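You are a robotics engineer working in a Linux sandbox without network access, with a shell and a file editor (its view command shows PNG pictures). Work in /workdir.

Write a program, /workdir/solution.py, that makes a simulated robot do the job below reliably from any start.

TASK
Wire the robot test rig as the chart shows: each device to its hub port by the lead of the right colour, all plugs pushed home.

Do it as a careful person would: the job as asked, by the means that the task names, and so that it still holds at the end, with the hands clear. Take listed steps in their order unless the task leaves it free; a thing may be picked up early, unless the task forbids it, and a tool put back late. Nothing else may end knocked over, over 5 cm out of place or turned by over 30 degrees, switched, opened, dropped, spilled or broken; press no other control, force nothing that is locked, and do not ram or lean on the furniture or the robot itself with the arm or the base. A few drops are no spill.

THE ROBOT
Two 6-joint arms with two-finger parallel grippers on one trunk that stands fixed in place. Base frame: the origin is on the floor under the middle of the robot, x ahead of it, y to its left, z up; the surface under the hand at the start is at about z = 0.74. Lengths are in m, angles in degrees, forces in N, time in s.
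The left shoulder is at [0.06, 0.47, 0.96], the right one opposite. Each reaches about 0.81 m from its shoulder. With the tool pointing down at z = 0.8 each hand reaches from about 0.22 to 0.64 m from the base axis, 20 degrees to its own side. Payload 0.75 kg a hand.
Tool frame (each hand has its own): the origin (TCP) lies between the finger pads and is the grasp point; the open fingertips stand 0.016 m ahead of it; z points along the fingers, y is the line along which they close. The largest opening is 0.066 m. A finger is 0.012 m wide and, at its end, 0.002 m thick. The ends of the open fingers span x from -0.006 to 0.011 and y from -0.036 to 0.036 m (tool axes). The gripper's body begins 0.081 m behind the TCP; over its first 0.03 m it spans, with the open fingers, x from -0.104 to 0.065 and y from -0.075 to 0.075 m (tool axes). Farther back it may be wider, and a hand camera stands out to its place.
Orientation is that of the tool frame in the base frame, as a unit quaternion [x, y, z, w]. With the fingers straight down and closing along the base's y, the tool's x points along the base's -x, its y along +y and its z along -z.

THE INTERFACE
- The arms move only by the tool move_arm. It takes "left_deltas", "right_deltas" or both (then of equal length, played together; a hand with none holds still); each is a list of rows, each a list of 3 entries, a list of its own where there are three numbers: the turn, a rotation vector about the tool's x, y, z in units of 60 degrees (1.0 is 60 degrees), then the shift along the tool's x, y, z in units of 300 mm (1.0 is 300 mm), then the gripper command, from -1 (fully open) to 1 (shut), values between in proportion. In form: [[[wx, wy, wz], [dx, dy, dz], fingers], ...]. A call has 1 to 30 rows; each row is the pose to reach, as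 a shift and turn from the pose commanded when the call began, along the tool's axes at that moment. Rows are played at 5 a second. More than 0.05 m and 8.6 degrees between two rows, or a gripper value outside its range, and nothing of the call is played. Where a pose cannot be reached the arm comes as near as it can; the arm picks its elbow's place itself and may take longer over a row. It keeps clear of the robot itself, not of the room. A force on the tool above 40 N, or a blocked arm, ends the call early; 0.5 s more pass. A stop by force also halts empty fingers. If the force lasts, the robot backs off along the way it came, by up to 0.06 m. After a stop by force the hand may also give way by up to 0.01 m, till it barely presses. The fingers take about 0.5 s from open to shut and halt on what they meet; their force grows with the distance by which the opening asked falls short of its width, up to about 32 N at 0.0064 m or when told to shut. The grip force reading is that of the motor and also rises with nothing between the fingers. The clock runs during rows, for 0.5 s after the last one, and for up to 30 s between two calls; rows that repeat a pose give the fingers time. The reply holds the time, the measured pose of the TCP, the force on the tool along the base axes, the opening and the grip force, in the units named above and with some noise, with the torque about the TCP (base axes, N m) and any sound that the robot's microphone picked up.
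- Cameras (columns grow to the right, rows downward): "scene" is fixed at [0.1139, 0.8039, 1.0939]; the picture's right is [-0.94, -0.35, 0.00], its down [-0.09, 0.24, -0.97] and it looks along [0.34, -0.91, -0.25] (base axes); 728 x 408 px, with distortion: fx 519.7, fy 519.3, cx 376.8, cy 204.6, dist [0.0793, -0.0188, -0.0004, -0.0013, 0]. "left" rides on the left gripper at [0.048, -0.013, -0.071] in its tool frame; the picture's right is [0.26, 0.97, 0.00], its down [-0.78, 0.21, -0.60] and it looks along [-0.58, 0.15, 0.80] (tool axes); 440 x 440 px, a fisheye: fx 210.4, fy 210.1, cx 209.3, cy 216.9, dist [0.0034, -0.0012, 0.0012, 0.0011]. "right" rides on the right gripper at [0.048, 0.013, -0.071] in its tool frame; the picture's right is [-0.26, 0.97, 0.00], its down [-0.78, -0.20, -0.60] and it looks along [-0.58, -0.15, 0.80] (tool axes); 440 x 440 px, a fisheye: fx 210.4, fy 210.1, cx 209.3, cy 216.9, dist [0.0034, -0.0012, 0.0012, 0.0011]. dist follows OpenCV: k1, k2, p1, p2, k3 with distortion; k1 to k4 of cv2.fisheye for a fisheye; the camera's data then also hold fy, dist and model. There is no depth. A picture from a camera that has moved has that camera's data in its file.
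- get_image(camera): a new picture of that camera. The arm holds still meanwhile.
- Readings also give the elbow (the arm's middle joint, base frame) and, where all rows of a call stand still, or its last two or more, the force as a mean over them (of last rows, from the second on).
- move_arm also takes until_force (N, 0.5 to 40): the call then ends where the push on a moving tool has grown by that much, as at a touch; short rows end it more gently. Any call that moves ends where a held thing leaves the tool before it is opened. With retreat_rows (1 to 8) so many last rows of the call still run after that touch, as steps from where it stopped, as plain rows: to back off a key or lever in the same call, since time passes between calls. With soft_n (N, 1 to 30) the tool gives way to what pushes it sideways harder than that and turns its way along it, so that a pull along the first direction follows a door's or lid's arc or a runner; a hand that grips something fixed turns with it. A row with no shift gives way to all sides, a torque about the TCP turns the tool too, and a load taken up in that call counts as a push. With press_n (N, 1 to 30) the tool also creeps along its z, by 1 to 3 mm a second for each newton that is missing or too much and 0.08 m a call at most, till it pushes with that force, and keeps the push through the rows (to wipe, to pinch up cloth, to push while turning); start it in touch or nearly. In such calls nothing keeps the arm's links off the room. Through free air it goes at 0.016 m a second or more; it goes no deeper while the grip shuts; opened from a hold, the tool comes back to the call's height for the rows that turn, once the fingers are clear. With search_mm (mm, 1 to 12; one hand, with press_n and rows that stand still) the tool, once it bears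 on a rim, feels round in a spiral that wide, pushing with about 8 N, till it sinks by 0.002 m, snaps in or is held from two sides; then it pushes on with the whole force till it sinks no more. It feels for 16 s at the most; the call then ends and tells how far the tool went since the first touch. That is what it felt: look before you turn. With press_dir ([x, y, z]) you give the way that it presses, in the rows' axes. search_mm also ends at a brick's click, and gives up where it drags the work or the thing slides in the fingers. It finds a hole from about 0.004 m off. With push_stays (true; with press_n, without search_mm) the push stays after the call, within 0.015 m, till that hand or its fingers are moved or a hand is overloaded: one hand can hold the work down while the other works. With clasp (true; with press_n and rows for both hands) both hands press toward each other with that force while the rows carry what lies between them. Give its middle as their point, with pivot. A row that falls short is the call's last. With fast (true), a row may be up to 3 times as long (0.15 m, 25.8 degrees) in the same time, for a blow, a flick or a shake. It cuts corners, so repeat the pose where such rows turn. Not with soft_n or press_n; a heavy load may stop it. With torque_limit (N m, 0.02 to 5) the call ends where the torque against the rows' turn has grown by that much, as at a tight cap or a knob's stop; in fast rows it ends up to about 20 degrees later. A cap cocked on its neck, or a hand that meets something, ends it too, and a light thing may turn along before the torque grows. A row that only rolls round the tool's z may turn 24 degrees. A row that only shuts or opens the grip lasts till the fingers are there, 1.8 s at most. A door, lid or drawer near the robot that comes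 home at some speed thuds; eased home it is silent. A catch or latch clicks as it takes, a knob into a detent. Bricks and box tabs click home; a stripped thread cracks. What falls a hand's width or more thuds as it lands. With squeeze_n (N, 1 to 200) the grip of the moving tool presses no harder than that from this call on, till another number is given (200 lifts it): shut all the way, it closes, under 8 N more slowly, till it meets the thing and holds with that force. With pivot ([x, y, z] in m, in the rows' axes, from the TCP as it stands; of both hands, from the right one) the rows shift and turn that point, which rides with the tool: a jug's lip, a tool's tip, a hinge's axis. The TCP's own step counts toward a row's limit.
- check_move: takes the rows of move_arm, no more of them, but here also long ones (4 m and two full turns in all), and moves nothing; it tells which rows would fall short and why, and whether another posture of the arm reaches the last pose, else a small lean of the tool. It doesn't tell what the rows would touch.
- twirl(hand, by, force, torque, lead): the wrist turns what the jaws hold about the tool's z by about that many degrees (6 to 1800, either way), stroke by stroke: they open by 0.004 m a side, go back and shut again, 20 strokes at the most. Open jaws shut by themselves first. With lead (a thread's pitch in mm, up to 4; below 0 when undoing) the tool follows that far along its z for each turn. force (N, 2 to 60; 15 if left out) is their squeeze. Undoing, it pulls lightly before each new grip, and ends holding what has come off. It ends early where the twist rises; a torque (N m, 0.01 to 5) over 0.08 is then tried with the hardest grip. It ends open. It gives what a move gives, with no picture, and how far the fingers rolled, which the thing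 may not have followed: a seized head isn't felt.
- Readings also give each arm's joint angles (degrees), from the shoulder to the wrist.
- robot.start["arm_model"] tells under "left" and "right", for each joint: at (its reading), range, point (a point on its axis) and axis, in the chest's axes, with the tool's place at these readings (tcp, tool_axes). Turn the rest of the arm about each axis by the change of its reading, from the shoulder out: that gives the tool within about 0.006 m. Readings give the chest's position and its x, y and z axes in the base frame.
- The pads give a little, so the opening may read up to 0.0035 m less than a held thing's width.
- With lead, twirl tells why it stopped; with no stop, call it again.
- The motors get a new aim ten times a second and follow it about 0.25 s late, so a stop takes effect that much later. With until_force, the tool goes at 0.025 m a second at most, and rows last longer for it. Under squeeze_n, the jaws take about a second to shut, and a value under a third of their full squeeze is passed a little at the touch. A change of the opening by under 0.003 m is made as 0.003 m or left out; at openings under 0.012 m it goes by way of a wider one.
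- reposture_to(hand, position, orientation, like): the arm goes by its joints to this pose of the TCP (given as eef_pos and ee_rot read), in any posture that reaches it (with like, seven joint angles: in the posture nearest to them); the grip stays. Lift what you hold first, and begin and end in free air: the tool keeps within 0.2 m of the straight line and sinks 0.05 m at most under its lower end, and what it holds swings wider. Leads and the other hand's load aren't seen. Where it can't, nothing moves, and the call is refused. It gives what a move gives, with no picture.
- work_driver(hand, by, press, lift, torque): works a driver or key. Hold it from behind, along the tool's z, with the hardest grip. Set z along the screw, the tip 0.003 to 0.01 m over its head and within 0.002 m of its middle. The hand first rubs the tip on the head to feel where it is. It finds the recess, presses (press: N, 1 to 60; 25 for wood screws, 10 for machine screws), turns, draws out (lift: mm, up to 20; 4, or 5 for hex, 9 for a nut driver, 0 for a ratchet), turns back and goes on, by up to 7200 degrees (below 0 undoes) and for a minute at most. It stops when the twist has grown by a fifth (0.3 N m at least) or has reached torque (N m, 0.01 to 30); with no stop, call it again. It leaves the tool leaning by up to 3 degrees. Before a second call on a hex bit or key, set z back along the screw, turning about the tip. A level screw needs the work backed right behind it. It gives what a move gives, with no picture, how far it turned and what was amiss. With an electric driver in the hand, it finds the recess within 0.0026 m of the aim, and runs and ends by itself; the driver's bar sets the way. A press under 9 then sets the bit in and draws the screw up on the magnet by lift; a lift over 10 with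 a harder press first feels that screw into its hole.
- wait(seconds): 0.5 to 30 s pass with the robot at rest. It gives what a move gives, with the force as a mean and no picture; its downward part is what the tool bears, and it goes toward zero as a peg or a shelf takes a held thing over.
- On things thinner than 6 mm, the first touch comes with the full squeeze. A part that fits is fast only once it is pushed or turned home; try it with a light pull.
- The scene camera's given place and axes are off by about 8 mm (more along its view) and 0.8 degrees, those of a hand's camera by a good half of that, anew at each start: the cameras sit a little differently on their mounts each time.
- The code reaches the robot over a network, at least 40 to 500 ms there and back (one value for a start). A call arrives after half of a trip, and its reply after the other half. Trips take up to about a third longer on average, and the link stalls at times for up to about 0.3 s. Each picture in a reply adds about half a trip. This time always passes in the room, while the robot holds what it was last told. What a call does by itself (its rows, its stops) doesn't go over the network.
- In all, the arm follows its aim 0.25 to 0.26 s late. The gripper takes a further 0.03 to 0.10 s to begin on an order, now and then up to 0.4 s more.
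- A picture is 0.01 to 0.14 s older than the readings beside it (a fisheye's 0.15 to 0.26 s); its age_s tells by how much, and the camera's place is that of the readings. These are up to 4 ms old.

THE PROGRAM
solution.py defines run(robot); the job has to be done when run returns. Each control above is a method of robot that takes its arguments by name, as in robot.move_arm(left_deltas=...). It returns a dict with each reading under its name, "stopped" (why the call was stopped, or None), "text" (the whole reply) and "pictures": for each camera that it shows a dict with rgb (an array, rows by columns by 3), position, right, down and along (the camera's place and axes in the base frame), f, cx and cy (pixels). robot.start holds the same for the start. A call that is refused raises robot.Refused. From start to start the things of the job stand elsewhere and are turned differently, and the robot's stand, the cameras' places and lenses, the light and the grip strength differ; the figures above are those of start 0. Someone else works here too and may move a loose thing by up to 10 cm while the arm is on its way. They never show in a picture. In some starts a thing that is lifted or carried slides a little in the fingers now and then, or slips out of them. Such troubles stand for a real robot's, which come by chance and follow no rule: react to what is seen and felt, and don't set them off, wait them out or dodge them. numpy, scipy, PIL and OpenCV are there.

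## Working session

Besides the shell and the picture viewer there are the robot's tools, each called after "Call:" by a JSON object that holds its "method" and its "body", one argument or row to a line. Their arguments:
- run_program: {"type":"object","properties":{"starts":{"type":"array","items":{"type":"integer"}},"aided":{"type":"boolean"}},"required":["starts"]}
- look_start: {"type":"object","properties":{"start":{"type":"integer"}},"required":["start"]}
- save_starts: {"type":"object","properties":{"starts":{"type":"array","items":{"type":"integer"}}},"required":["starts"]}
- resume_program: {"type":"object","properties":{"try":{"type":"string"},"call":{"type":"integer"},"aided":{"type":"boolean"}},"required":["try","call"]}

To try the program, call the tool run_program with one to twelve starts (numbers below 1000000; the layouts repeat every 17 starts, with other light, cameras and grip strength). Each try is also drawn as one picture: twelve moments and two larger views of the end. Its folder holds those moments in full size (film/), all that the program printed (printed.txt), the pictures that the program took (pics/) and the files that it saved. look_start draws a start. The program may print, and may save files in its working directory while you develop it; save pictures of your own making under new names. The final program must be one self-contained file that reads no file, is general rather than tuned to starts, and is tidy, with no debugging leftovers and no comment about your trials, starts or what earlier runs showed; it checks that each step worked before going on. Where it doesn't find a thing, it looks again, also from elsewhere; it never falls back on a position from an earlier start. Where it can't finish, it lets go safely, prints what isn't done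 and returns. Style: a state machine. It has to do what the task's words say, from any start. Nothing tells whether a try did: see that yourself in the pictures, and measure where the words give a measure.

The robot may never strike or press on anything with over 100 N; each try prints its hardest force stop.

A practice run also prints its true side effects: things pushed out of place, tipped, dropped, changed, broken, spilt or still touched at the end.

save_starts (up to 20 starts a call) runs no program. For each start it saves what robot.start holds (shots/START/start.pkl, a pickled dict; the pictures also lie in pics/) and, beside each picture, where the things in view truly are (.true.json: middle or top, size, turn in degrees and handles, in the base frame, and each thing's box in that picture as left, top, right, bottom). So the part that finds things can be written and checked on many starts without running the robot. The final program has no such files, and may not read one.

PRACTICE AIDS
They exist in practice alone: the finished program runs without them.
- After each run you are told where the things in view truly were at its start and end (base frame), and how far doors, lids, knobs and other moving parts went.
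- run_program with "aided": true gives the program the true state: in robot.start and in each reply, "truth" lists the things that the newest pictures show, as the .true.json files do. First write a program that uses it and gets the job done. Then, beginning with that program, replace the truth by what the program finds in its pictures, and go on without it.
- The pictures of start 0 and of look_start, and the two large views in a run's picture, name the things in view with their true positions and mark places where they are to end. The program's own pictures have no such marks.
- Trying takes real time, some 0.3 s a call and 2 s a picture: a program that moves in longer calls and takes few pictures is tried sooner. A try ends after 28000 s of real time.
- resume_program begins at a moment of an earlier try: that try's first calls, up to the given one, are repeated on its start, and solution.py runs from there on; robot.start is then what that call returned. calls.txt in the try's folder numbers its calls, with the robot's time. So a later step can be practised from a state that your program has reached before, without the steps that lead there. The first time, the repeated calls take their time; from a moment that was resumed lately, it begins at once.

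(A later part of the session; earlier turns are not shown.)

Call:
{"method": "run_program", "body": {
  "starts": [0],
  "aided": true
}}

```text
start 0: the program ran to its end; ended at 32 s after 28 calls; force stops 5, the hardest at 65 N; side effects: none; picture: runs/003_start0/film.png
truly, at the start (base frame, m): red lead middle [0.261, 0.168, 0.744]; red plug middle [0.342, 0.242, 0.747], turned -62.0 degrees; red plug middle [0.367, 0.186, 0.747], turned -65.0 degrees; yellow lead middle [0.331, 0.235, 0.743]; yellow plug middle [0.414, 0.305, 0.747], turned -66.0 degrees; yellow plug middle [0.439, 0.249, 0.747], turned -67.0 degrees; white lead middle [0.261, 0.042, 0.744]; white plug middle [0.345, 0.111, 0.747], turned -66.0 degrees; white plug middle [0.372, 0.056, 0.747], turned -70.0 degrees; orange lead middle [0.261, -0.036, 0.743]; orange plug middle [0.371, -0.054, 0.747], turned -116.0 degrees; orange plug middle [0.344, -0.11, 0.747], turned -116.0 degrees; blue lead middle [0.284, -0.368, 0.743]; blue plug middle [0.374, -0.307, 0.747], turned -73.0 degrees; blue plug middle [0.393, -0.367, 0.747], turned -73.0 degrees; black lead middle [0.28, -0.184, 0.743]
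truly, at the end (base frame, m): red lead middle [0.261, 0.168, 0.744]; red plug middle [0.342, 0.242, 0.747], turned -62.0 degrees; red plug middle [0.367, 0.186, 0.747], turned -65.0 degrees; yellow lead middle [0.331, 0.235, 0.743]; yellow plug middle [0.414, 0.305, 0.747], turned -66.0 degrees; yellow plug middle [0.439, 0.249, 0.747], turned -67.0 degrees; white lead middle [0.261, 0.042, 0.744]; white plug middle [0.345, 0.111, 0.747], turned -66.0 degrees; white plug middle [0.372, 0.056, 0.747], turned -70.0 degrees; orange lead middle [0.261, -0.036, 0.743]; orange plug middle [0.371, -0.054, 0.747], turned -116.0 degrees; orange plug middle [0.344, -0.11, 0.747], turned -116.0 degrees; blue lead middle [0.284, -0.368, 0.743]; blue plug middle [0.374, -0.307, 0.747], turned -73.0 degrees; blue plug middle [0.393, -0.367, 0.747], turned -73.0 degrees; black lead middle [0.28, -0.184, 0.743]
t [0.48 0.3  0.8 ] err mm [-1.8 -0.7  4.7] rot [-0.34  0.46  0.11] F [-4.4, 1.2, 0.6] None [] t 6.2 real 0.43
pic 0.59 None
go left [0.48 0.2  0.8 ] err mm [-1.2  1.4  2.9] rot [-0.34  0.11  0.  ] F [-5.1, 3.5, 1.7] None [] t 8.1 real 0.35
pic 0.42 None
go left [0.48 0.1  0.8 ] err mm [ 3.6 66.7  6.4] rot [2.29 1.95 0.92] F [-1.8, 1.5, 9.6] stopped in row 4 (left hand): the force on the tool passed its limit at 45 N (the readings are from after the stop); the commanded pose is now the measured one [] t 9.9 real 0.35
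pic 0.44 None
go left [0.48 0.   0.8 ] err mm [  5.2 166.5   8.4] rot [4.24 3.09 0.34] F [0.5, 0.3, 9.2] stopped in row 3 (left hand): the force on the tool passed its limit at 40 N (the readings are from after the stop); the commanded pose is now the measured one [] t 11.5 real 0.32
pic 0.58 None
go left [ 0.48 -0.1   0.8 ] err mm [  6.5 266.5  10.9] rot [ 6.88  5.05 -0.69] F [0.6, 2.3, 10.1] stopped in row 3 (left hand): the force on the tool passed its limit at 49 N (the readings are from after the stop); the commanded pose is now the measured one [] t 13.1 real 0.3
pic 0.44 None
pic 0.48 None
go left [0.4  0.   0.95] err mm [ 21.6 244.5  18.7] rot [ 6.3   4.93 -0.23] F [5.1, -3.0, 0.8] None [] t 15.9 real 0.43
go left [0.35 0.35 0.95] err mm [ 18.9 241.9  59.6] rot [ 4.59  5.16 -0.34] F [-1.1, -0.7, -2.9] None [] t 19.0 real 0.61
go right [ 0.48 -0.3   0.8 ] err mm [-7.   1.  -1.9] rot [-0.11  1.26  0.  ] F [-4.2, -0.9, 1.5] None [] t 21.7 real 0.73
pic 0.46 None
go right [ 0.48 -0.2   0.8 ] err mm [-2.4 -1.9 -4.5] rot [-0.11  0.8   0.11] F [-5.1, -3.2, 0.9] None [] t 23.6 real 0.34
pic 0.44 None
go right [ 0.48 -0.1   0.8 ] err mm [-2.9 -1.2 -5.2] rot [-0.23  0.92  0.11] F [-6.1, -5.1, 1.4] None [] t 25.6 real 0.34
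pic 0.61 None
go right [0.48 0.   0.8 ] err mm [ -1.9 -95.   -5.8] rot [-2.87  3.32  0.46] F [0.4, -0.6, 9.0] stopped in row 3 (right hand): the force on the tool passed its limit at 65 N (the readings are from after the stop); the commanded pose is now the measured one [] t 27.1 real 0.3
pic 0.42 None
go right [0.48 0.1  0.8 ] err mm [  -2.6 -195.1   -5.2] rot [-4.13  4.93  0.92] F [0.0, -0.4, 8.2] stopped in row 3 (right hand): the force on the tool passed its limit at 43 N (the readings are from after the stop); the commanded pose is now the measured one [] t 28.6 real 0.27
pic 0.42 None
go right [ 0.4  -0.2   0.95] err mm [  17.3 -179.7   16.1] rot [-2.98  4.58  0.69] F [6.3, 1.4, 0.0] None [] t 32.1 real 0.66
pic 0.57 None
```

View /workdir/runs/003_start0/film.png

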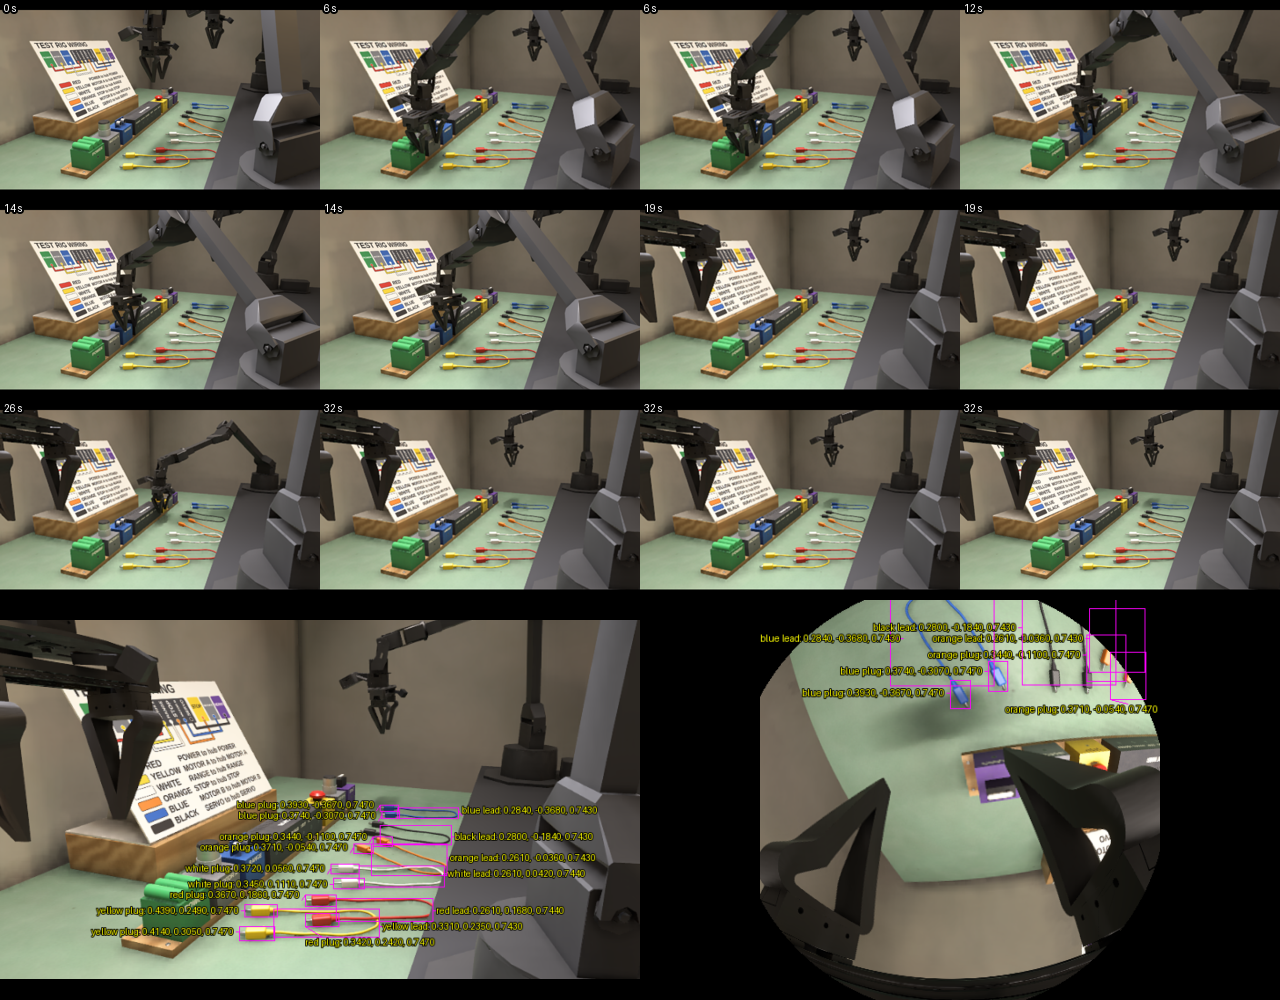

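```bash
cd /workdir/runs/003_start0; ls . film pics; head -c 3500 printed.txt; cat calls.txt | head -5
```

```text
.:
calls.txt
film
film.png
log.pkl
pics
printed.txt
solution.py

film:
00_0s.png
01_6s.png
02_6s.png
03_12s.png
04_14s.png
05_14s.png
06_19s.png
07_19s.png
08_26s.png
09_32s.png
10_32s.png
11_32s.png

pics:
000_left.json
000_left.png
000_right.json
000_right.png
000_scene.json
000_scene.png
003_left.json
003_left.png
006_left.json
006_left.png
008_left.json
008_left.png
010_left.json
010_left.png
013_left.json
013_left.png
015_left.json
015_left.png
016_scene.json
016_scene.png
021_right.json
021_right.png
023_right.json
023_right.png
026_right.json
026_right.png
028_right.json
028_right.png
030_right.json
030_right.png
033_right.json
033_right.png
/workdir/runs/003_start0 ['Refused', '__class__', '__delattr__', '__dict__', '__dir__', '__doc__', '__eq__', '__firstlineno__', '__format__', '__ge__', '__getattr__', '__getattribute__', '__getstate__', '__gt__', '__hash__', '__init__', '__init_subclass__', '__le__', '__lt__', '__module__', '__ne__', '__new__', '__reduce__', '__reduce_ex__', '__repr__', '__setattr__', '__sizeof__', '__static_attributes__', '__str__', '__subclasshook__', '__weakref__', '_answer', '_n', 'start']
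go right [ 0.3  -0.35  1.  ] err mm [ 1.3  2.  -0.6] rot [0.11 0.8  0.  ] F [3.7, 1.8, 1.6] None [] t 2.4 real 0.47
go left [0.4  0.25 0.92] err mm [ 1.1 -1.2 -3.7] rot [0.34 0.8  0.23] F [3.3, -3.7, 1.0] None [] t 4.0 real 0.33
t: 4.0
left_eef_pos: [0.4011, 0.2488, 0.9163]
left_ee_rot: [-0.002, 1.0, 0.003, -0.007]
left_contact_force: [3.3, -3.7, 1.0]
left_torque: [0.03, 0.08, -0.01]
left_gripper_width: 0.066
left_gripper_force: 0.0
left_joint angles: [32.9, 14.8, 0.0, 98.5, 0.2, 67.6, 32.9]
left_elbow: [0.1731, 0.397, 1.2349]
right_eef_pos: [0.3007, -0.349, 0.9988]
right_ee_rot: [0.0, 1.0, 0.001, -0.007]
right_contact_force: [3.5, 2.3, 1.4]
right_torque: [-0.07, 0.09, 0.0]
right_gripper_width: 0.066
right_gripper_force: 0.1
right_joint angles: [26.3, -15.1, 0.0, 118.0, 0.5, 77.9, 26.2]
right_elbow: [0.0411, -0.4792, 1.2652]
left joints allow a turn about the tool's z of: [200.0, -140.0]
chest position: [-0.0002, 0.0002, 0.96]
chest axes: [[1.0, 0.0, 0.0], [0.0, 1.0, 0.0], [0.0, 0.0, 1.0]]
dict_keys(['stopped', 'text', 't', 'left_eef_pos', 'left_ee_rot', 'left_contact_force', 'left_torque', 'left_gripper_width', 'left_gripper_force', 'left_joint angles', 'left_elbow', 'right_eef_pos', 'right_ee_rot', 'right_contact_force', 'right_torque', 'right_gripper_width', 'right_gripper_force', 'right_joint angles', 'right_elbow', "left joints allow a turn about the tool's z of", 'chest position', 'chest axes', 'truth', 'pictures'])
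pic 0.54 None
taken
dict_keys(['stopped', 'text', 'taken', 'truth', 'pictures'])
go left [0.48 0.3  0.8 ] err mm [-1.8 -0.7  4.7] rot [-0.34  0.46  0.11] F [-4.4, 1.2, 0.6] None [] t 6.2 real 0.43
pic 0.59 None
go left [0.48 0.2  0.8 ] err mm [-1.2  1.4  2.9] rot [-0.34  0.11  0.  ] F [-5.1, 3.5, 1.7] None [] t 8.1 real 0.35
pic 0.42 None
go left [0.48 0.1  0.8 ] err mm [ 3.6 66.7  6.4] rot [2.29 1.95 0.92] F [-1.8, 1.5, 9.6] stopped in row 4 (left hand): the force on the tool passed its limit at 45 N (the readings are from after the stop); the commanded pose is now the measured one [] t 9.9 real 0.35
pic 0.44 None
go left [0.48 0.   0.8 ] err mm [  5.2 166.5   8.4] rot [4.24 3.09 0.34] F [0.5, 0.3, 9.2] stopped in row 3 (left hand): the force on the tool passed its limit at 40 N (the readings are from after the stop); the commanded pose is now the measured one [] t 11.5 real 0.32
pic 0.58 None
go left [ 0.48 -0.1   0.8 ] err mm [  6.5 266.5  10.9] rot [ 6.88  5.05 -0.69] F [0.6, 2.3, 10.1] stopped in row 3 (left hand): the force on the tool passed its limit at 49 N (the readings are from after the stop); the commanded pose is now the measured one [] t 13.1 real 0.3
pic 0.44 None
pic 0.48 None
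go left [0.4  0.   0.95] err mm [ 21.6 244.5  18.7] rot [ 6.3   4.93 -0.23] F [5.1, -3.0, 0.8] None [] t 15.9 real 0.43
go left [0.35 0.35 0.95] err mm [ 18.9 241.9  59.6] rot [ 4.59  5.16 -0.34] F [-1.1, -0.7, -2.9] None [] t 19.0 real 0.61
go right [ 0.48 -0.3   0.8 ] err mm [-7.   1.  -1.9] rot [-0.11  1.26  0.  ] F [-4.2, -0.9, 1.5] None [] t 21.7 real 1 2.4 s move_arm
2 4.0 s move_arm
3 4.2 s get_image
4 6.2 s move_arm
5 6.4 s get_image
```

```bash
cd /workdir; cat > dev/mont.py <<'EOF'
import sys
from PIL import Image, ImageDraw
def mont(files,out,cols=3,scale=1.0,crop=None):
    ims=[Image.open(f).convert('RGB') for f in files]
    if crop: ims=[i.crop(crop) for i in ims]
    ims=[i.resize((int(i.width*scale),int(i.height*scale)),Image.LANCZOS) for i in ims]
    w=max(i.width for i in ims);h=max(i.height for i in ims)
    W=Image.new('RGB',(w*min(cols,len(ims)),h*((len(ims)+cols-1)//cols)))
    for k,(i,f) in enumerate(zip(ims,files)):
        ImageDraw.Draw(i).text((2,2),f.split('/')[-1],fill=(255,255,0))
        W.paste(i,(w*(k%cols),h*(k//cols)))
    W.save(out)
if __name__=='__main__':
    a=sys.argv[1:]
    crop=None
    if a[0].startswith('crop='): crop=tuple(map(int,a.pop(0)[5:].split(',')))
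    mont(a[3:],a[0],int(a[1]),float(a[2]),crop)
EOF
P=runs/003_start0/pics; python3 dev/mont.py v/a.png 3 1.15 $P/003_left.png $P/006_left.png $P/008_left.png $P/021_right.png $P/023_right.png $P/026_right.png
```

```text
(no output)
```

View /workdir/v/a.png

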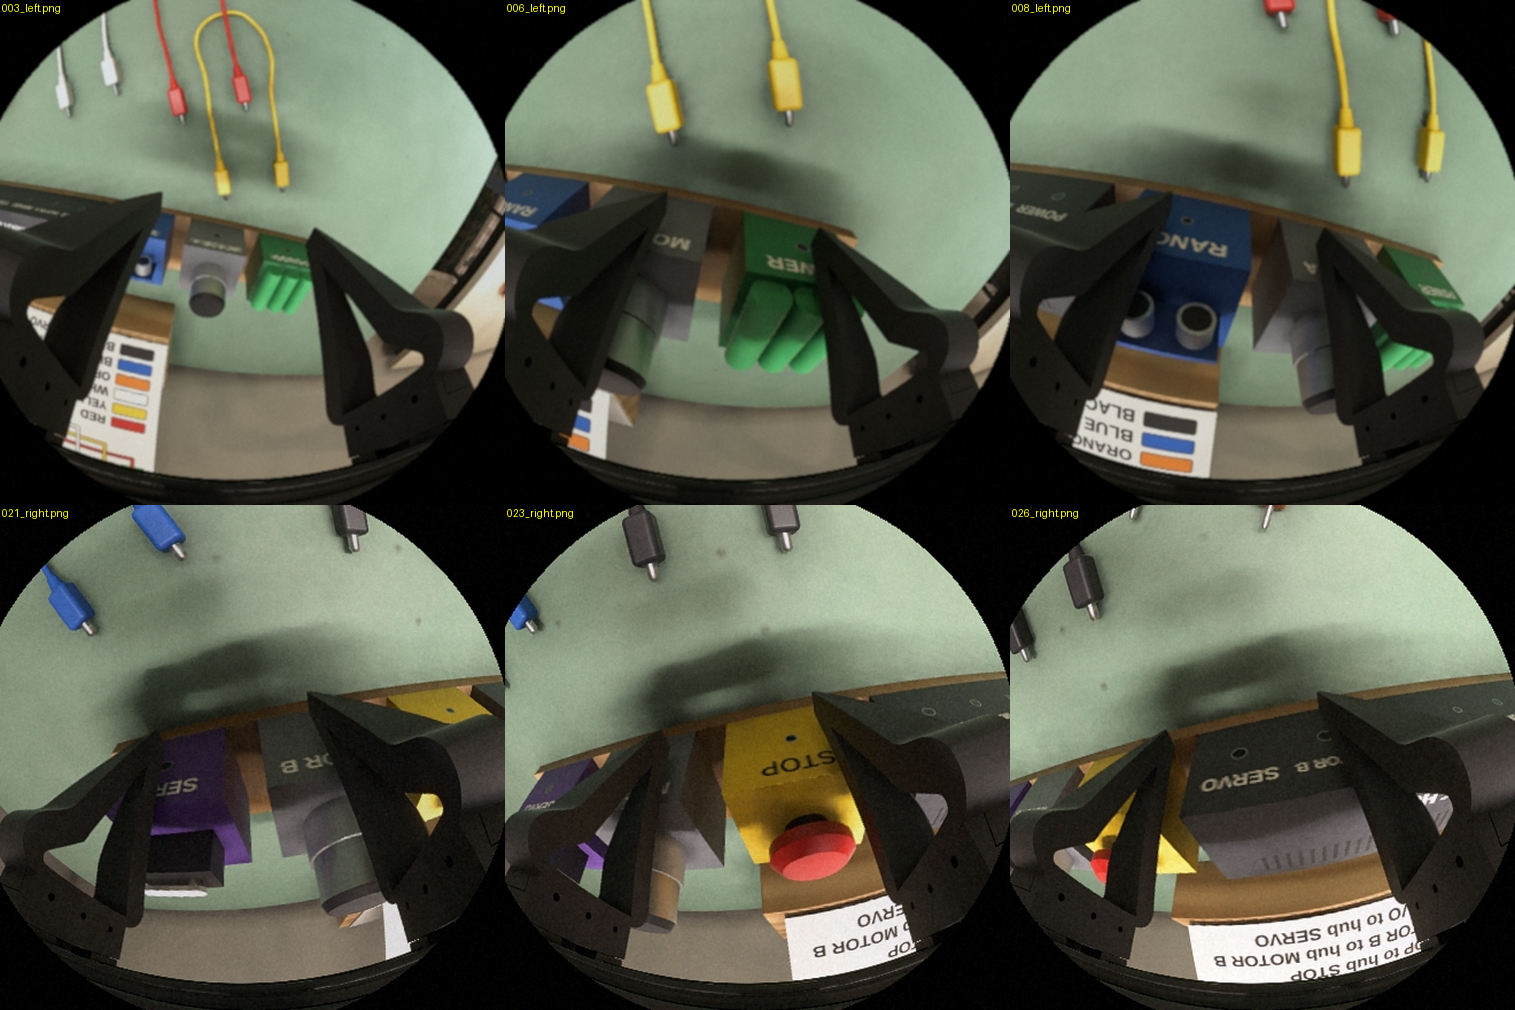

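```bash
cd /workdir; cat > dev/explib.py <<'EOF'
import numpy as np, pickle, time, os
from scipy.spatial.transform import Rotation as Rot
DOWN = Rot.from_quat([0,1,0,0])
def ori(yaw=0,pitch=0,roll=0):
    # pitch>0: fingers point forward
    return Rot.from_euler('z',yaw,degrees=True)*Rot.from_euler('y',-pitch,degrees=True)*Rot.from_euler('x',roll,degrees=True)*DOWN
LOG=[]
class Arm:
    def __init__(s, robot, side):
        s.robot=robot; s.side=side; s.last=robot.start; s.sync(); s.g=-1
    def sync(s):
        s.p=np.array(s.last[s.side+'_eef_pos']); s.R=Rot.from_quat(s.last[s.side+'_ee_rot'])
    def go(s,p=None,R=None,g=None,step=0.03,hold=0,quiet=False,**kw):
        p=s.p if p is None else np.array(p,float); R=s.R if R is None else R; g=s.g if g is None else g
        d=s.R.inv().apply(p-s.p); w=(s.R.inv()*R).as_rotvec()
        n=int(max(1,np.ceil(np.linalg.norm(d)/step),np.ceil(np.degrees(np.linalg.norm(w))/7)))
        rows=[[list(w*(i+1)/n/np.radians(60)),list(d*(i+1)/n/0.3),g] for i in range(n)]
        rows+= [rows[-1]]*hold
        r=s.robot.move_arm(**{s.side+'_deltas':rows},**kw)
        s.p=p;s.R=R;s.g=g;s.last=r
        if not quiet or r['stopped']: print('go',s.side,np.round(p,4),'err',np.round(1000*(np.array(r[s.side+'_eef_pos'])-p),1),'rot',np.round(np.degrees((Rot.from_quat(r[s.side+'_ee_rot'])*R.inv()).as_rotvec()),2),'F',r[s.side+'_contact_force'],'w',r[s.side+'_gripper_width'],r['stopped'] or '','t',r['t'])
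        if r['stopped'] and 'measured one' in r['stopped']: s.sync()
        return r
    def pic(s,tag='',cam=None):
        cam=cam or s.side
        r=s.robot.get_image(camera=cam)
        LOG.append(dict(tag=tag,side=s.side,cam=cam,pic=r['pictures'][cam],truth=r.get('truth'),read={k:v for k,v in s.last.items() if k not in('pictures','truth')},cmd=(s.p.copy(),s.R.as_quat())))
        return r['pictures'][cam]
def save(robot):
    pickle.dump(dict(log=LOG,start=robot.start),open('log.pkl','wb'))
EOF
cat > solution.py <<'EOF'
import sys; sys.path.insert(0,'/workdir/dev')
from explib import *
def run(robot):
    L=Arm(robot,'left'); R=Arm(robot,'right')
    for A,B,s in((L,R,1),(R,L,-1)):
        B.go([0.3,-s*0.4,1.0],DOWN,quiet=True)
        A.go([0.33,s*0.2,0.98],DOWN,hold=2,quiet=True); A.pic('high')
        for g in(-0.5,0,0.5,1):
            A.go(g=g,hold=4); A.pic('fingers')
        for y in (0.32,0.16,0.0):
            A.go([0.36,s*y,0.88],ori(0,0),hold=2,quiet=True); A.pic('mid')
        for k,y in enumerate((-0.05,0.03,0.11,0.19,0.27,0.35)):
            A.go([0.41,s*y,0.80],ori(0,0),hold=2,quiet=True); A.pic('near')
        for k,y in enumerate((0.3,0.2,0.1,0.0)):
            A.go([0.41,s*y,0.81],ori(s*(25 if k%2 else -25),20),hold=2,quiet=True); A.pic('tilt')
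        A.go([0.41,0,0.93],DOWN,quiet=True)
        for y in (0.0,0.14,0.28):
            A.go([0.5,s*y,0.92],ori(0,-15),hold=2,quiet=True); A.pic('above')
        A.go([0.38,s*0.05,0.98],ori(0,30),hold=2,quiet=True); A.pic('chart')
    save(robot)
EOF
```

```text
(no output)
```

Call:
{"method": "run_program", "body": {
  "starts": [0],
  "aided": true
}}

```text
start 0: the program ran to its end; ended at 116 s after 92 calls; force stops 0; side effects: none; picture: runs/004_start0/film.png
truly, at the start (base frame, m): red lead middle [0.261, 0.168, 0.744]; red plug middle [0.342, 0.242, 0.747], turned -62.0 degrees; red plug middle [0.367, 0.186, 0.747], turned -65.0 degrees; yellow lead middle [0.331, 0.235, 0.743]; yellow plug middle [0.414, 0.305, 0.747], turned -66.0 degrees; yellow plug middle [0.439, 0.249, 0.747], turned -67.0 degrees; white lead middle [0.261, 0.042, 0.744]; white plug middle [0.345, 0.111, 0.747], turned -66.0 degrees; white plug middle [0.372, 0.056, 0.747], turned -70.0 degrees; orange lead middle [0.261, -0.036, 0.743]; orange plug middle [0.371, -0.054, 0.747], turned -116.0 degrees; orange plug middle [0.344, -0.11, 0.747], turned -116.0 degrees; blue lead middle [0.284, -0.368, 0.743]; blue plug middle [0.374, -0.307, 0.747], turned -73.0 degrees; blue plug middle [0.393, -0.367, 0.747], turned -73.0 degrees; black lead middle [0.28, -0.184, 0.743]
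truly, at the end (base frame, m): red lead middle [0.261, 0.168, 0.744]; red plug middle [0.342, 0.242, 0.747], turned -62.0 degrees; red plug middle [0.367, 0.186, 0.747], turned -65.0 degrees; yellow lead middle [0.331, 0.235, 0.743]; yellow plug middle [0.414, 0.305, 0.747], turned -66.0 degrees; yellow plug middle [0.439, 0.249, 0.747], turned -67.0 degrees; white lead middle [0.261, 0.042, 0.744]; white plug middle [0.345, 0.111, 0.747], turned -66.0 degrees; white plug middle [0.372, 0.056, 0.747], turned -70.0 degrees; orange lead middle [0.261, -0.036, 0.743]; orange plug middle [0.371, -0.054, 0.747], turned -116.0 degrees; orange plug middle [0.344, -0.11, 0.747], turned -116.0 degrees; blue lead middle [0.284, -0.368, 0.743]; blue plug middle [0.374, -0.307, 0.747], turned -73.0 degrees; blue plug middle [0.393, -0.367, 0.747], turned -73.0 degrees; black lead middle [0.28, -0.184, 0.743]
go left [0.33 0.2  0.98] err [ 1.6 -0.4 -4.7] rot [ 0.57  0.57 -0.23] F [3.8, -2.9, 0.5] w 0.0499  t 6.4
go left [0.33 0.2  0.98] err [ 1.4 -0.3 -4.7] rot [ 0.57  0.46 -0.23] F [4.2, -3.7, 1.8] w 0.033  t 8.8
go left [0.33 0.2  0.98] err [ 1.3 -0.1 -4.7] rot [ 0.57  0.34 -0.23] F [3.7, -4.3, 0.9] w 0.0169  t 11.0
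go left [0.33 0.2  0.98] err [ 0.7  0.1 -4.3] rot [ 0.57  0.34 -0.23] F [1.7, -1.3, -0.7] w 0.0  t 13.2
go right [ 0.33 -0.2   0.98] err [ 0.  -1.8  0.6] rot [0.34 0.11 0.  ] F [-2.9, -2.7, -1.2] w 0.0499  t 64.8
go right [ 0.33 -0.2   0.98] err [ 0.3 -1.6  0.8] rot [0.34 0.11 0.  ] F [-1.8, -0.1, 0.1] w 0.033  t 67.2
go right [ 0.33 -0.2   0.98] err [ 0.5 -1.5  0.8] rot [0.34 0.11 0.  ] F [-0.4, -0.4, 0.4] w 0.0169  t 69.5
go right [ 0.33 -0.2   0.98] err [ 0.6 -1.2  0.8] rot [0.34 0.   0.  ] F [-0.1, 0.0, 0.3] w 0.0  t 71.8
```

```bash
cd /workdir; cat > dev/lg.py <<'EOF'
import pickle, numpy as np, cv2
from PIL import Image, ImageDraw
def load(run): 
    import glob
    return pickle.load(open(glob.glob(f'/workdir/runs/{run:03d}_*/log.pkl')[0],'rb'))
def grid(ims,out,cols=3,scale=1.0,labels=None,interp=cv2.INTER_CUBIC):
    ims=[cv2.resize(np.ascontiguousarray(i),None,fx=scale,fy=scale,interpolation=interp if scale>=1 else cv2.INTER_AREA) if scale!=1 else i.copy() for i in ims]
    w=max(i.shape[1] for i in ims);h=max(i.shape[0] for i in ims)
    W=np.zeros((h*((len(ims)+cols-1)//cols),w*min(cols,len(ims)),3),np.uint8)
    for k,i in enumerate(ims):
        if i.ndim==2: i=np.dstack([i]*3)
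        i=np.ascontiguousarray(i)
        if labels: cv2.putText(i,str(labels[k]),(2,12),0,0.4,(255,255,0),1)
        W[h*(k//cols):h*(k//cols)+i.shape[0],w*(k%cols):w*(k%cols)+i.shape[1]]=i
    Image.fromarray(W).save('/workdir/v/'+out)
EOF
cd dev; python3 -c "
from lg import *
L=load(4)['log']
print([(i,l['tag']) for i,l in enumerate(L)])
ix=[0,2,4,6,9,11,16,19,21]
grid([L[i]['pic']['rgb'] for i in ix],'a.png',3,1.0,ix)
"
```

```text
[(0, 'high'), (1, 'fingers'), (2, 'fingers'), (3, 'fingers'), (4, 'fingers'), (5, 'mid'), (6, 'mid'), (7, 'mid'), (8, 'near'), (9, 'near'), (10, 'near'), (11, 'near'), (12, 'near'), (13, 'near'), (14, 'tilt'), (15, 'tilt'), (16, 'tilt'), (17, 'tilt'), (18, 'above'), (19, 'above'), (20, 'above'), (21, 'chart'), (22, 'high'), (23, 'fingers'), (24, 'fingers'), (25, 'fingers'), (26, 'fingers'), (27, 'mid'), (28, 'mid'), (29, 'mid'), (30, 'near'), (31, 'near'), (32, 'near'), (33, 'near'), (34, 'near'), (35, 'near'), (36, 'tilt'), (37, 'tilt'), (38, 'tilt'), (39, 'tilt'), (40, 'above'), (41, 'above'), (42, 'above'), (43, 'chart')]
```

View /workdir/v/a.png

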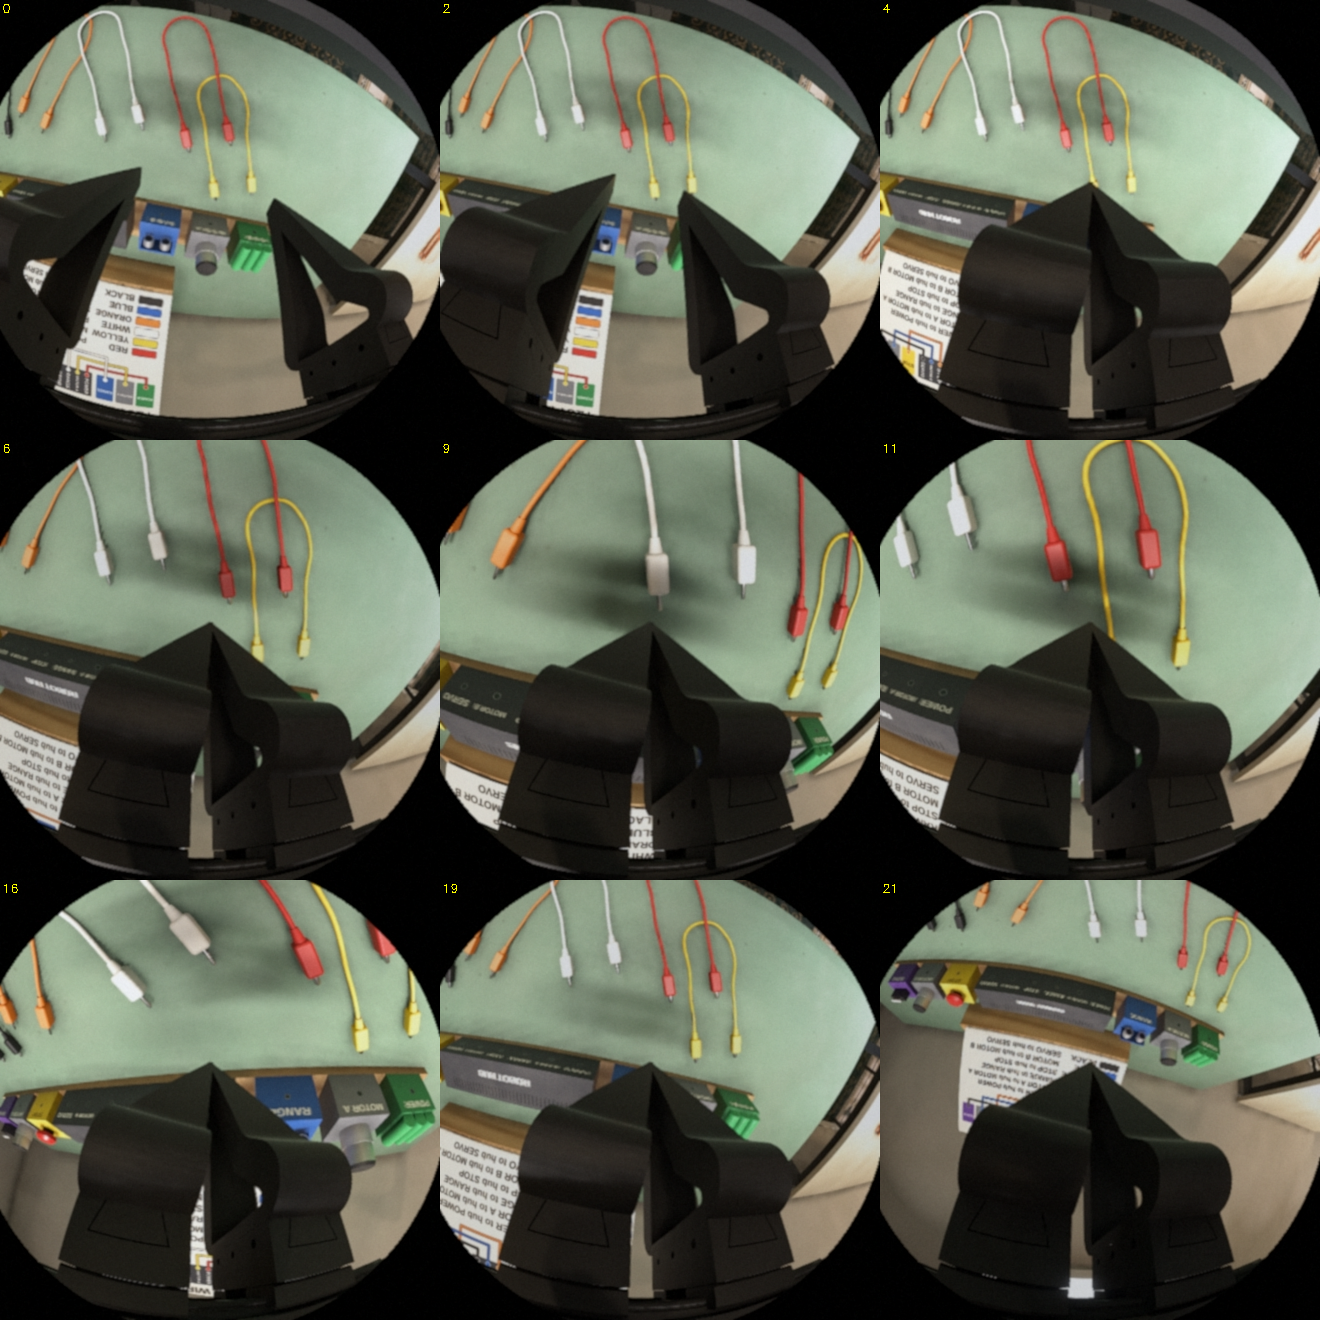

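```bash
cd /workdir; cat > solution.py <<'EOF'
import sys; sys.path.insert(0,'/workdir/dev')
from explib import *
def run(robot):
    L=Arm(robot,'left'); R=Arm(robot,'right')
    for A,B,s in((L,R,1),(R,L,-1)):
        B.go([0.3,-s*0.4,1.0],DOWN,quiet=True)
        A.go([0.33,s*0.2,0.98],DOWN,hold=2,quiet=True); A.pic('high')
        for y in (0.32,0.16,0.0):
            A.go([0.42,s*y,0.88],ori(0,30),hold=2,quiet=True); A.pic('mid')
        for k,y in enumerate((-0.04,0.04,0.12,0.20,0.28)):
            A.go([0.43,s*y,0.81],ori(0,35),hold=2,quiet=True); A.pic('near')
        for k,y in enumerate((0.3,0.2,0.1,0.0)):
            A.go([0.42,s*y,0.81],ori(s*(25 if k%2 else -25),30),hold=2,quiet=True); A.pic('tilt')
        A.go([0.41,0,0.93],DOWN,quiet=True)
        for y in (0.0,0.14,0.28):
            A.go([0.54,s*y,0.89],ori(0,10),hold=2,quiet=True); A.pic('above')
        A.go([0.38,s*0.25,0.92],ori(0,0),hold=2,quiet=True)
        A.go([0.38,s*0.25,0.92],ori(-s*90,0),quiet=True); A.pic('side')
        A.go([0.38,s*0.25,0.92],ori(-s*179,0),hold=2); print(A.last[A.side+'_joint angles']); A.pic('rev')
        for y in (0.27,0.13,0.0):
            A.go([0.43,s*y,0.82],ori(-s*179,-25),hold=2); print(A.last[A.side+'_joint angles']); A.pic('rev'); A.pic('scene','scene')
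        A.go([0.38,s*0.25,0.92],ori(-s*179,0),quiet=True)
        A.go([0.38,s*0.25,0.92],ori(-s*90,0),quiet=True)
    save(robot)
EOF
```

```text
(no output)
```

Call:
{"method": "run_program", "body": {
  "starts": [0],
  "aided": true
}}

```text
start 0: the program ran to its end; ended at 111 s after 100 calls; force stops 0; side effects: none; picture: runs/005_start0/film.png
truly, at the start (base frame, m): red lead middle [0.261, 0.168, 0.744]; red plug middle [0.342, 0.242, 0.747], turned -62.0 degrees; red plug middle [0.367, 0.186, 0.747], turned -65.0 degrees; yellow lead middle [0.331, 0.235, 0.743]; yellow plug middle [0.414, 0.305, 0.747], turned -66.0 degrees; yellow plug middle [0.439, 0.249, 0.747], turned -67.0 degrees; white lead middle [0.261, 0.042, 0.744]; white plug middle [0.345, 0.111, 0.747], turned -66.0 degrees; white plug middle [0.372, 0.056, 0.747], turned -70.0 degrees; orange lead middle [0.261, -0.036, 0.743]; orange plug middle [0.371, -0.054, 0.747], turned -116.0 degrees; orange plug middle [0.344, -0.11, 0.747], turned -116.0 degrees; blue lead middle [0.284, -0.368, 0.743]; blue plug middle [0.374, -0.307, 0.747], turned -73.0 degrees; blue plug middle [0.393, -0.367, 0.747], turned -73.0 degrees; black lead middle [0.28, -0.184, 0.743]
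truly, at the end (base frame, m): red lead middle [0.261, 0.168, 0.744]; red plug middle [0.342, 0.242, 0.747], turned -62.0 degrees; red plug middle [0.367, 0.186, 0.747], turned -65.0 degrees; yellow lead middle [0.331, 0.235, 0.743]; yellow plug middle [0.414, 0.305, 0.747], turned -66.0 degrees; yellow plug middle [0.439, 0.249, 0.747], turned -67.0 degrees; white lead middle [0.261, 0.042, 0.744]; white plug middle [0.345, 0.111, 0.747], turned -66.0 degrees; white plug middle [0.372, 0.056, 0.747], turned -70.0 degrees; orange lead middle [0.261, -0.036, 0.743]; orange plug middle [0.371, -0.054, 0.747], turned -116.0 degrees; orange plug middle [0.344, -0.11, 0.747], turned -116.0 degrees; blue lead middle [0.284, -0.368, 0.743]; blue plug middle [0.374, -0.307, 0.747], turned -73.0 degrees; blue plug middle [0.393, -0.367, 0.747], turned -73.0 degrees; black lead middle [0.28, -0.184, 0.743]
go left [0.38 0.25 0.92] err [-119.1  -35.8  -22.5] rot [ -7.61  -2.47 125.66] F [2.9, -3.0, -0.4] w 0.066  t 45.4
[54.7, -0.3, 0.0, 123.5, 174.2, -52.4, -175.2]
go left [0.43 0.27 0.82] err [-200.1  -26.8  -22.5] rot [ -9.45  -2.3  124.98] F [-1.8, 4.8, 0.0] w 0.066  t 47.6
[56.0, 20.6, 0.0, 120.7, 175.3, -58.1, -173.5]
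go left [0.43 0.13 0.82] err [-188.2  122.6  -21.7] rot [ -8.98  -2.32 125.67] F [-2.4, 3.7, 0.5] w 0.066  t 49.2
[53.2, 20.6, 0.0, 120.6, 174.8, -58.3, -175.3]
go left [0.43 0.   0.82] err [-181.6  256.7  -21. ] rot [ -9.25  -3.04 125.62] F [-1.6, 2.3, 0.5] w 0.066  t 50.8
[52.4, 20.6, 0.0, 120.5, 173.6, -58.4, -175.3]
go right [ 0.38 -0.25  0.92] err [-116.5   34.1  -22.9] rot [   7.63   -2.19 -126.17] F [2.2, 3.6, -1.3] w 0.066  t 100.6
[54.0, -0.3, 0.0, 123.6, 174.4, -52.2, -175.5]
go right [ 0.43 -0.27  0.82] err [-193.4   29.6  -20.6] rot [  10.26   -2.33 -125.56] F [3.9, -2.3, 7.0] w 0.0651  t 102.8
[55.4, 20.7, 0.0, 119.7, 175.0, -58.3, -173.3]
go right [ 0.43 -0.13  0.82] err [-177.8 -122.5  -21.3] rot [   9.81   -2.35 -126.3 ] F [0.8, 0.5, 0.2] w 0.066  t 104.6
[52.0, 21.0, 0.0, 119.6, 174.1, -58.3, -175.5]
go right [ 0.43 -0.    0.82] err [-172.5 -257.4  -21. ] rot [   9.96   -3.27 -126.44] F [-0.9, -0.6, 0.8] w 0.066  t 106.2
[51.1, 21.0, 0.0, 119.6, 173.2, -58.5, -175.4]
```

```bash
cd /workdir/dev; python3 -c "
from lg import *
L=load(5)['log']
print([(i,l['tag']) for i,l in enumerate(L)])
print(L[16]['read']['left_joint angles'])
ix=[2,5,7,9,14,29]
grid([L[i]['pic']['rgb'] for i in ix],'a.png',3,1.15,ix)
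"
```

```text
[(0, 'high'), (1, 'mid'), (2, 'mid'), (3, 'mid'), (4, 'near'), (5, 'near'), (6, 'near'), (7, 'near'), (8, 'near'), (9, 'tilt'), (10, 'tilt'), (11, 'tilt'), (12, 'tilt'), (13, 'above'), (14, 'above'), (15, 'above'), (16, 'side'), (17, 'rev'), (18, 'rev'), (19, 'scene'), (20, 'rev'), (21, 'scene'), (22, 'rev'), (23, 'scene'), (24, 'high'), (25, 'mid'), (26, 'mid'), (27, 'mid'), (28, 'near'), (29, 'near'), (30, 'near'), (31, 'near'), (32, 'near'), (33, 'tilt'), (34, 'tilt'), (35, 'tilt'), (36, 'tilt'), (37, 'above'), (38, 'above'), (39, 'above'), (40, 'side'), (41, 'rev'), (42, 'rev'), (43, 'scene'), (44, 'rev'), (45, 'scene'), (46, 'rev'), (47, 'scene')]
[54.1, -0.3, 0.0, 123.5, 174.7, -52.4, -175.2]
```

View /workdir/v/a.png

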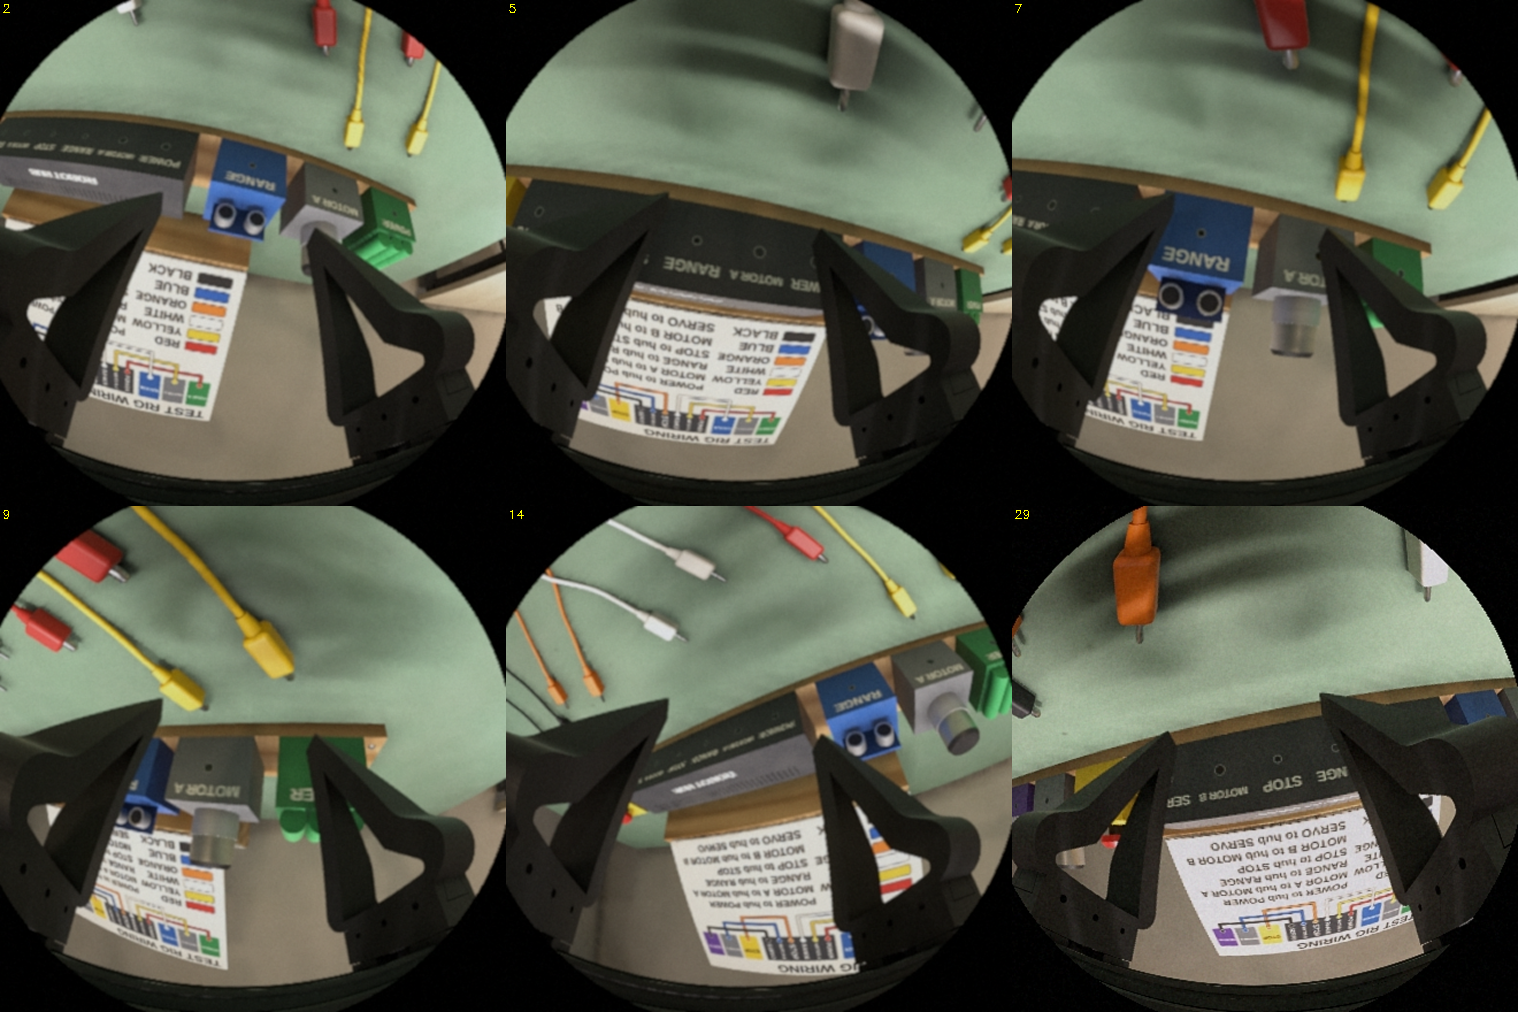

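```bash
cd /workdir/dev; cat > geo.py <<'EOF'
import numpy as np, cv2
from scipy.spatial.transform import Rotation as Rot
def T_of(R,p):
    T=np.eye(4); T[:3,:3]=R.as_matrix() if isinstance(R,Rot) else R; T[:3,3]=p; return T
def inv(T):
    return T_of(T[:3,:3].T,-T[:3,:3].T@T[:3,3])
def ap(T,P): return np.asarray(P,float)@T[:3,:3].T+T[:3,3]
def exp6(v): return T_of(Rot.from_rotvec(v[3:]),v[:3])
def log6(T): return np.r_[T[:3,3],Rot.from_matrix(T[:3,:3]).as_rotvec()]
def fmt6(v): return '(%s | %s)'%(' '.join('%6.1f'%(1000*x) for x in v[:3]),' '.join('%5.2f'%np.degrees(x) for x in v[3:]))
class Cam:
    def __init__(s,p):
        s.rgb=p['rgb']; s.f=np.array([p['f'],p.get('fy',p['f'])]); s.c=np.array([p['cx'],p['cy']]); s.k=np.array(p['dist']); s.fish=p['model']=='fisheye'
        M=np.array([p['right'],p['down'],p['along']]).T
        s.T=T_of(Rot.from_matrix(M),p['position'])
    def pix(s,Q):
        Q=np.asarray(Q,float); k=s.k
        if s.fish:
            r=np.hypot(Q[...,0],Q[...,1])+1e-12; t=np.arctan2(r,Q[...,2]); t2=t*t
            d=t*(1+t2*(k[0]+t2*(k[1]+t2*(k[2]+t2*k[3]))))
            return Q[...,:2]*(d/r)[...,None]*s.f+s.c
        x=Q[...,0]/Q[...,2];y=Q[...,1]/Q[...,2];r2=x*x+y*y;g=1+r2*(k[0]+r2*(k[1]+r2*k[4]))
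        return np.stack([x*g+2*k[2]*x*y+k[3]*(r2+2*x*x),y*g+k[2]*(r2+2*y*y)+2*k[3]*x*y],-1)*s.f+s.c
    def ray(s,uv):
        uv=np.asarray(uv,float); K=np.array([[s.f[0],0,s.c[0]],[0,s.f[1],s.c[1]],[0,0,1]])
        if s.fish:
            m=(uv-s.c)/s.f; d=np.linalg.norm(m,axis=-1)+1e-12; t=d.copy(); k=s.k
            for _ in range(4):
                t2=t*t; t=d/(1+t2*(k[0]+t2*(k[1]+t2*(k[2]+t2*k[3]))))
            return np.concatenate([m*(np.sin(t)/d)[...,None],np.cos(t)[...,None]],-1)
        m=cv2.undistortPoints(uv.reshape(-1,1,2),K,s.k).reshape(uv.shape)
        r=np.concatenate([m,np.ones(m.shape[:-1]+(1,))],-1); return r/np.linalg.norm(r,axis=-1,keepdims=True)
    def proj(s,P,T=None): return s.pix(ap(inv(s.T if T is None else T),P))
    def hit(s,uv,axis,val,T=None):
        T=s.T if T is None else T
        d=s.ray(uv)@T[:3,:3].T; o=T[:3,3]
        return o+d*((val-o[axis])/d[...,axis])[...,None]
EOF
python3 -c "
from geo import *
import pickle,json
from scipy.optimize import least_squares
np.set_printoptions(precision=4,suppress=True)
s=pickle.load(open('../shots/0/start.pkl','rb')); c=Cam(s['pictures']['scene'])
th=[t for t in json.load(open('../shots/0/pics/000_scene.true.json'))['things'] if 'plug' in t['name']]
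for t in th: print(t['name'],c.proj(t['centre']),(t['box'][0]+t['box'][2])/2,(t['box'][1]+t['box'][3])/2)
h=lambda u,v,a,z: c.hit(np.array([u,v])/2-0.25,a,z)
print('board bottom',h(397,767,2,.74),h(277,745,2,.74),h(812,420,2,.74))
x=h(397,767,2,.74)[0]
print('board top',h(398,747,0,x))
for n,u,v in [('Pflb',416,730),('Pfrb',478,680),('Pblb',328,712),('Mflb',497,666),('Mfrb',547,624),('Rflb',562,613),('Rfrb',603,580),('Hflb',615,570),('Hfrb',733,470),('Sflb',740,467),('Sfrb',762,450),('Vflb',790,426),('Vfrb',808,412)]: print(n,h(u,v,2,.748))
x=h(416,730,2,.748)[0]
for n,u,v in [('Pflt',416,650),('Psock',446,666),('Mflt',497,592),('Rflt',561,546),('Hflt',612,505)]: print(n,h(u,v,0,x))
"
```

```text
red plug [363.6328 345.4943] 366.0 340.5
red plug [362.014  322.8956] 364.5 318.5
yellow plug [289.7325 360.1867] 292.0 356.0
yellow plug [294.4245 335.1698] 296.5 330.0
white plug [393.9223 303.3457] 396.5 299.0
white plug [389.0476 287.0192] 392.0 282.5
orange plug [409.3171 264.1637] 413.0 259.5
orange plug [431.4649 255.98  ] 435.0 251.5
blue plug [440.7084 226.0456] 444.0 221.0
blue plug [438.9191 218.3368] 442.5 213.5
board bottom [0.4947 0.3724 0.74  ] [0.5766 0.3769 0.74  ] [ 0.4982 -0.4385  0.74  ]
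board top [0.4947 0.3703 0.7516]
Pflb [0.5004 0.3476 0.748 ]
Pfrb [0.5006 0.2855 0.748 ]
Pblb [0.5643 0.3485 0.748 ]
Mflb [0.4997 0.2656 0.748 ]
Mfrb [0.5012 0.2003 0.748 ]
Rflb [0.5003 0.1808 0.748 ]
Rfrb [0.5005 0.1173 0.748 ]
Hflb [0.5008 0.0962 0.748 ]
Hfrb [ 0.5078 -0.1853  0.748 ]
Sflb [ 0.5046 -0.1977  0.748 ]
Sfrb [ 0.504  -0.2656  0.748 ]
Vflb [ 0.5066 -0.3738  0.748 ]
Vfrb [ 0.5063 -0.4464  0.748 ]
Pflt [0.5004 0.3423 0.7977]
Psock [0.5004 0.3165 0.774 ]
Mflt [0.5004 0.2596 0.799 ]
Rflt [0.5004 0.1778 0.8004]
Hflt [0.5004 0.0982 0.8055]
```

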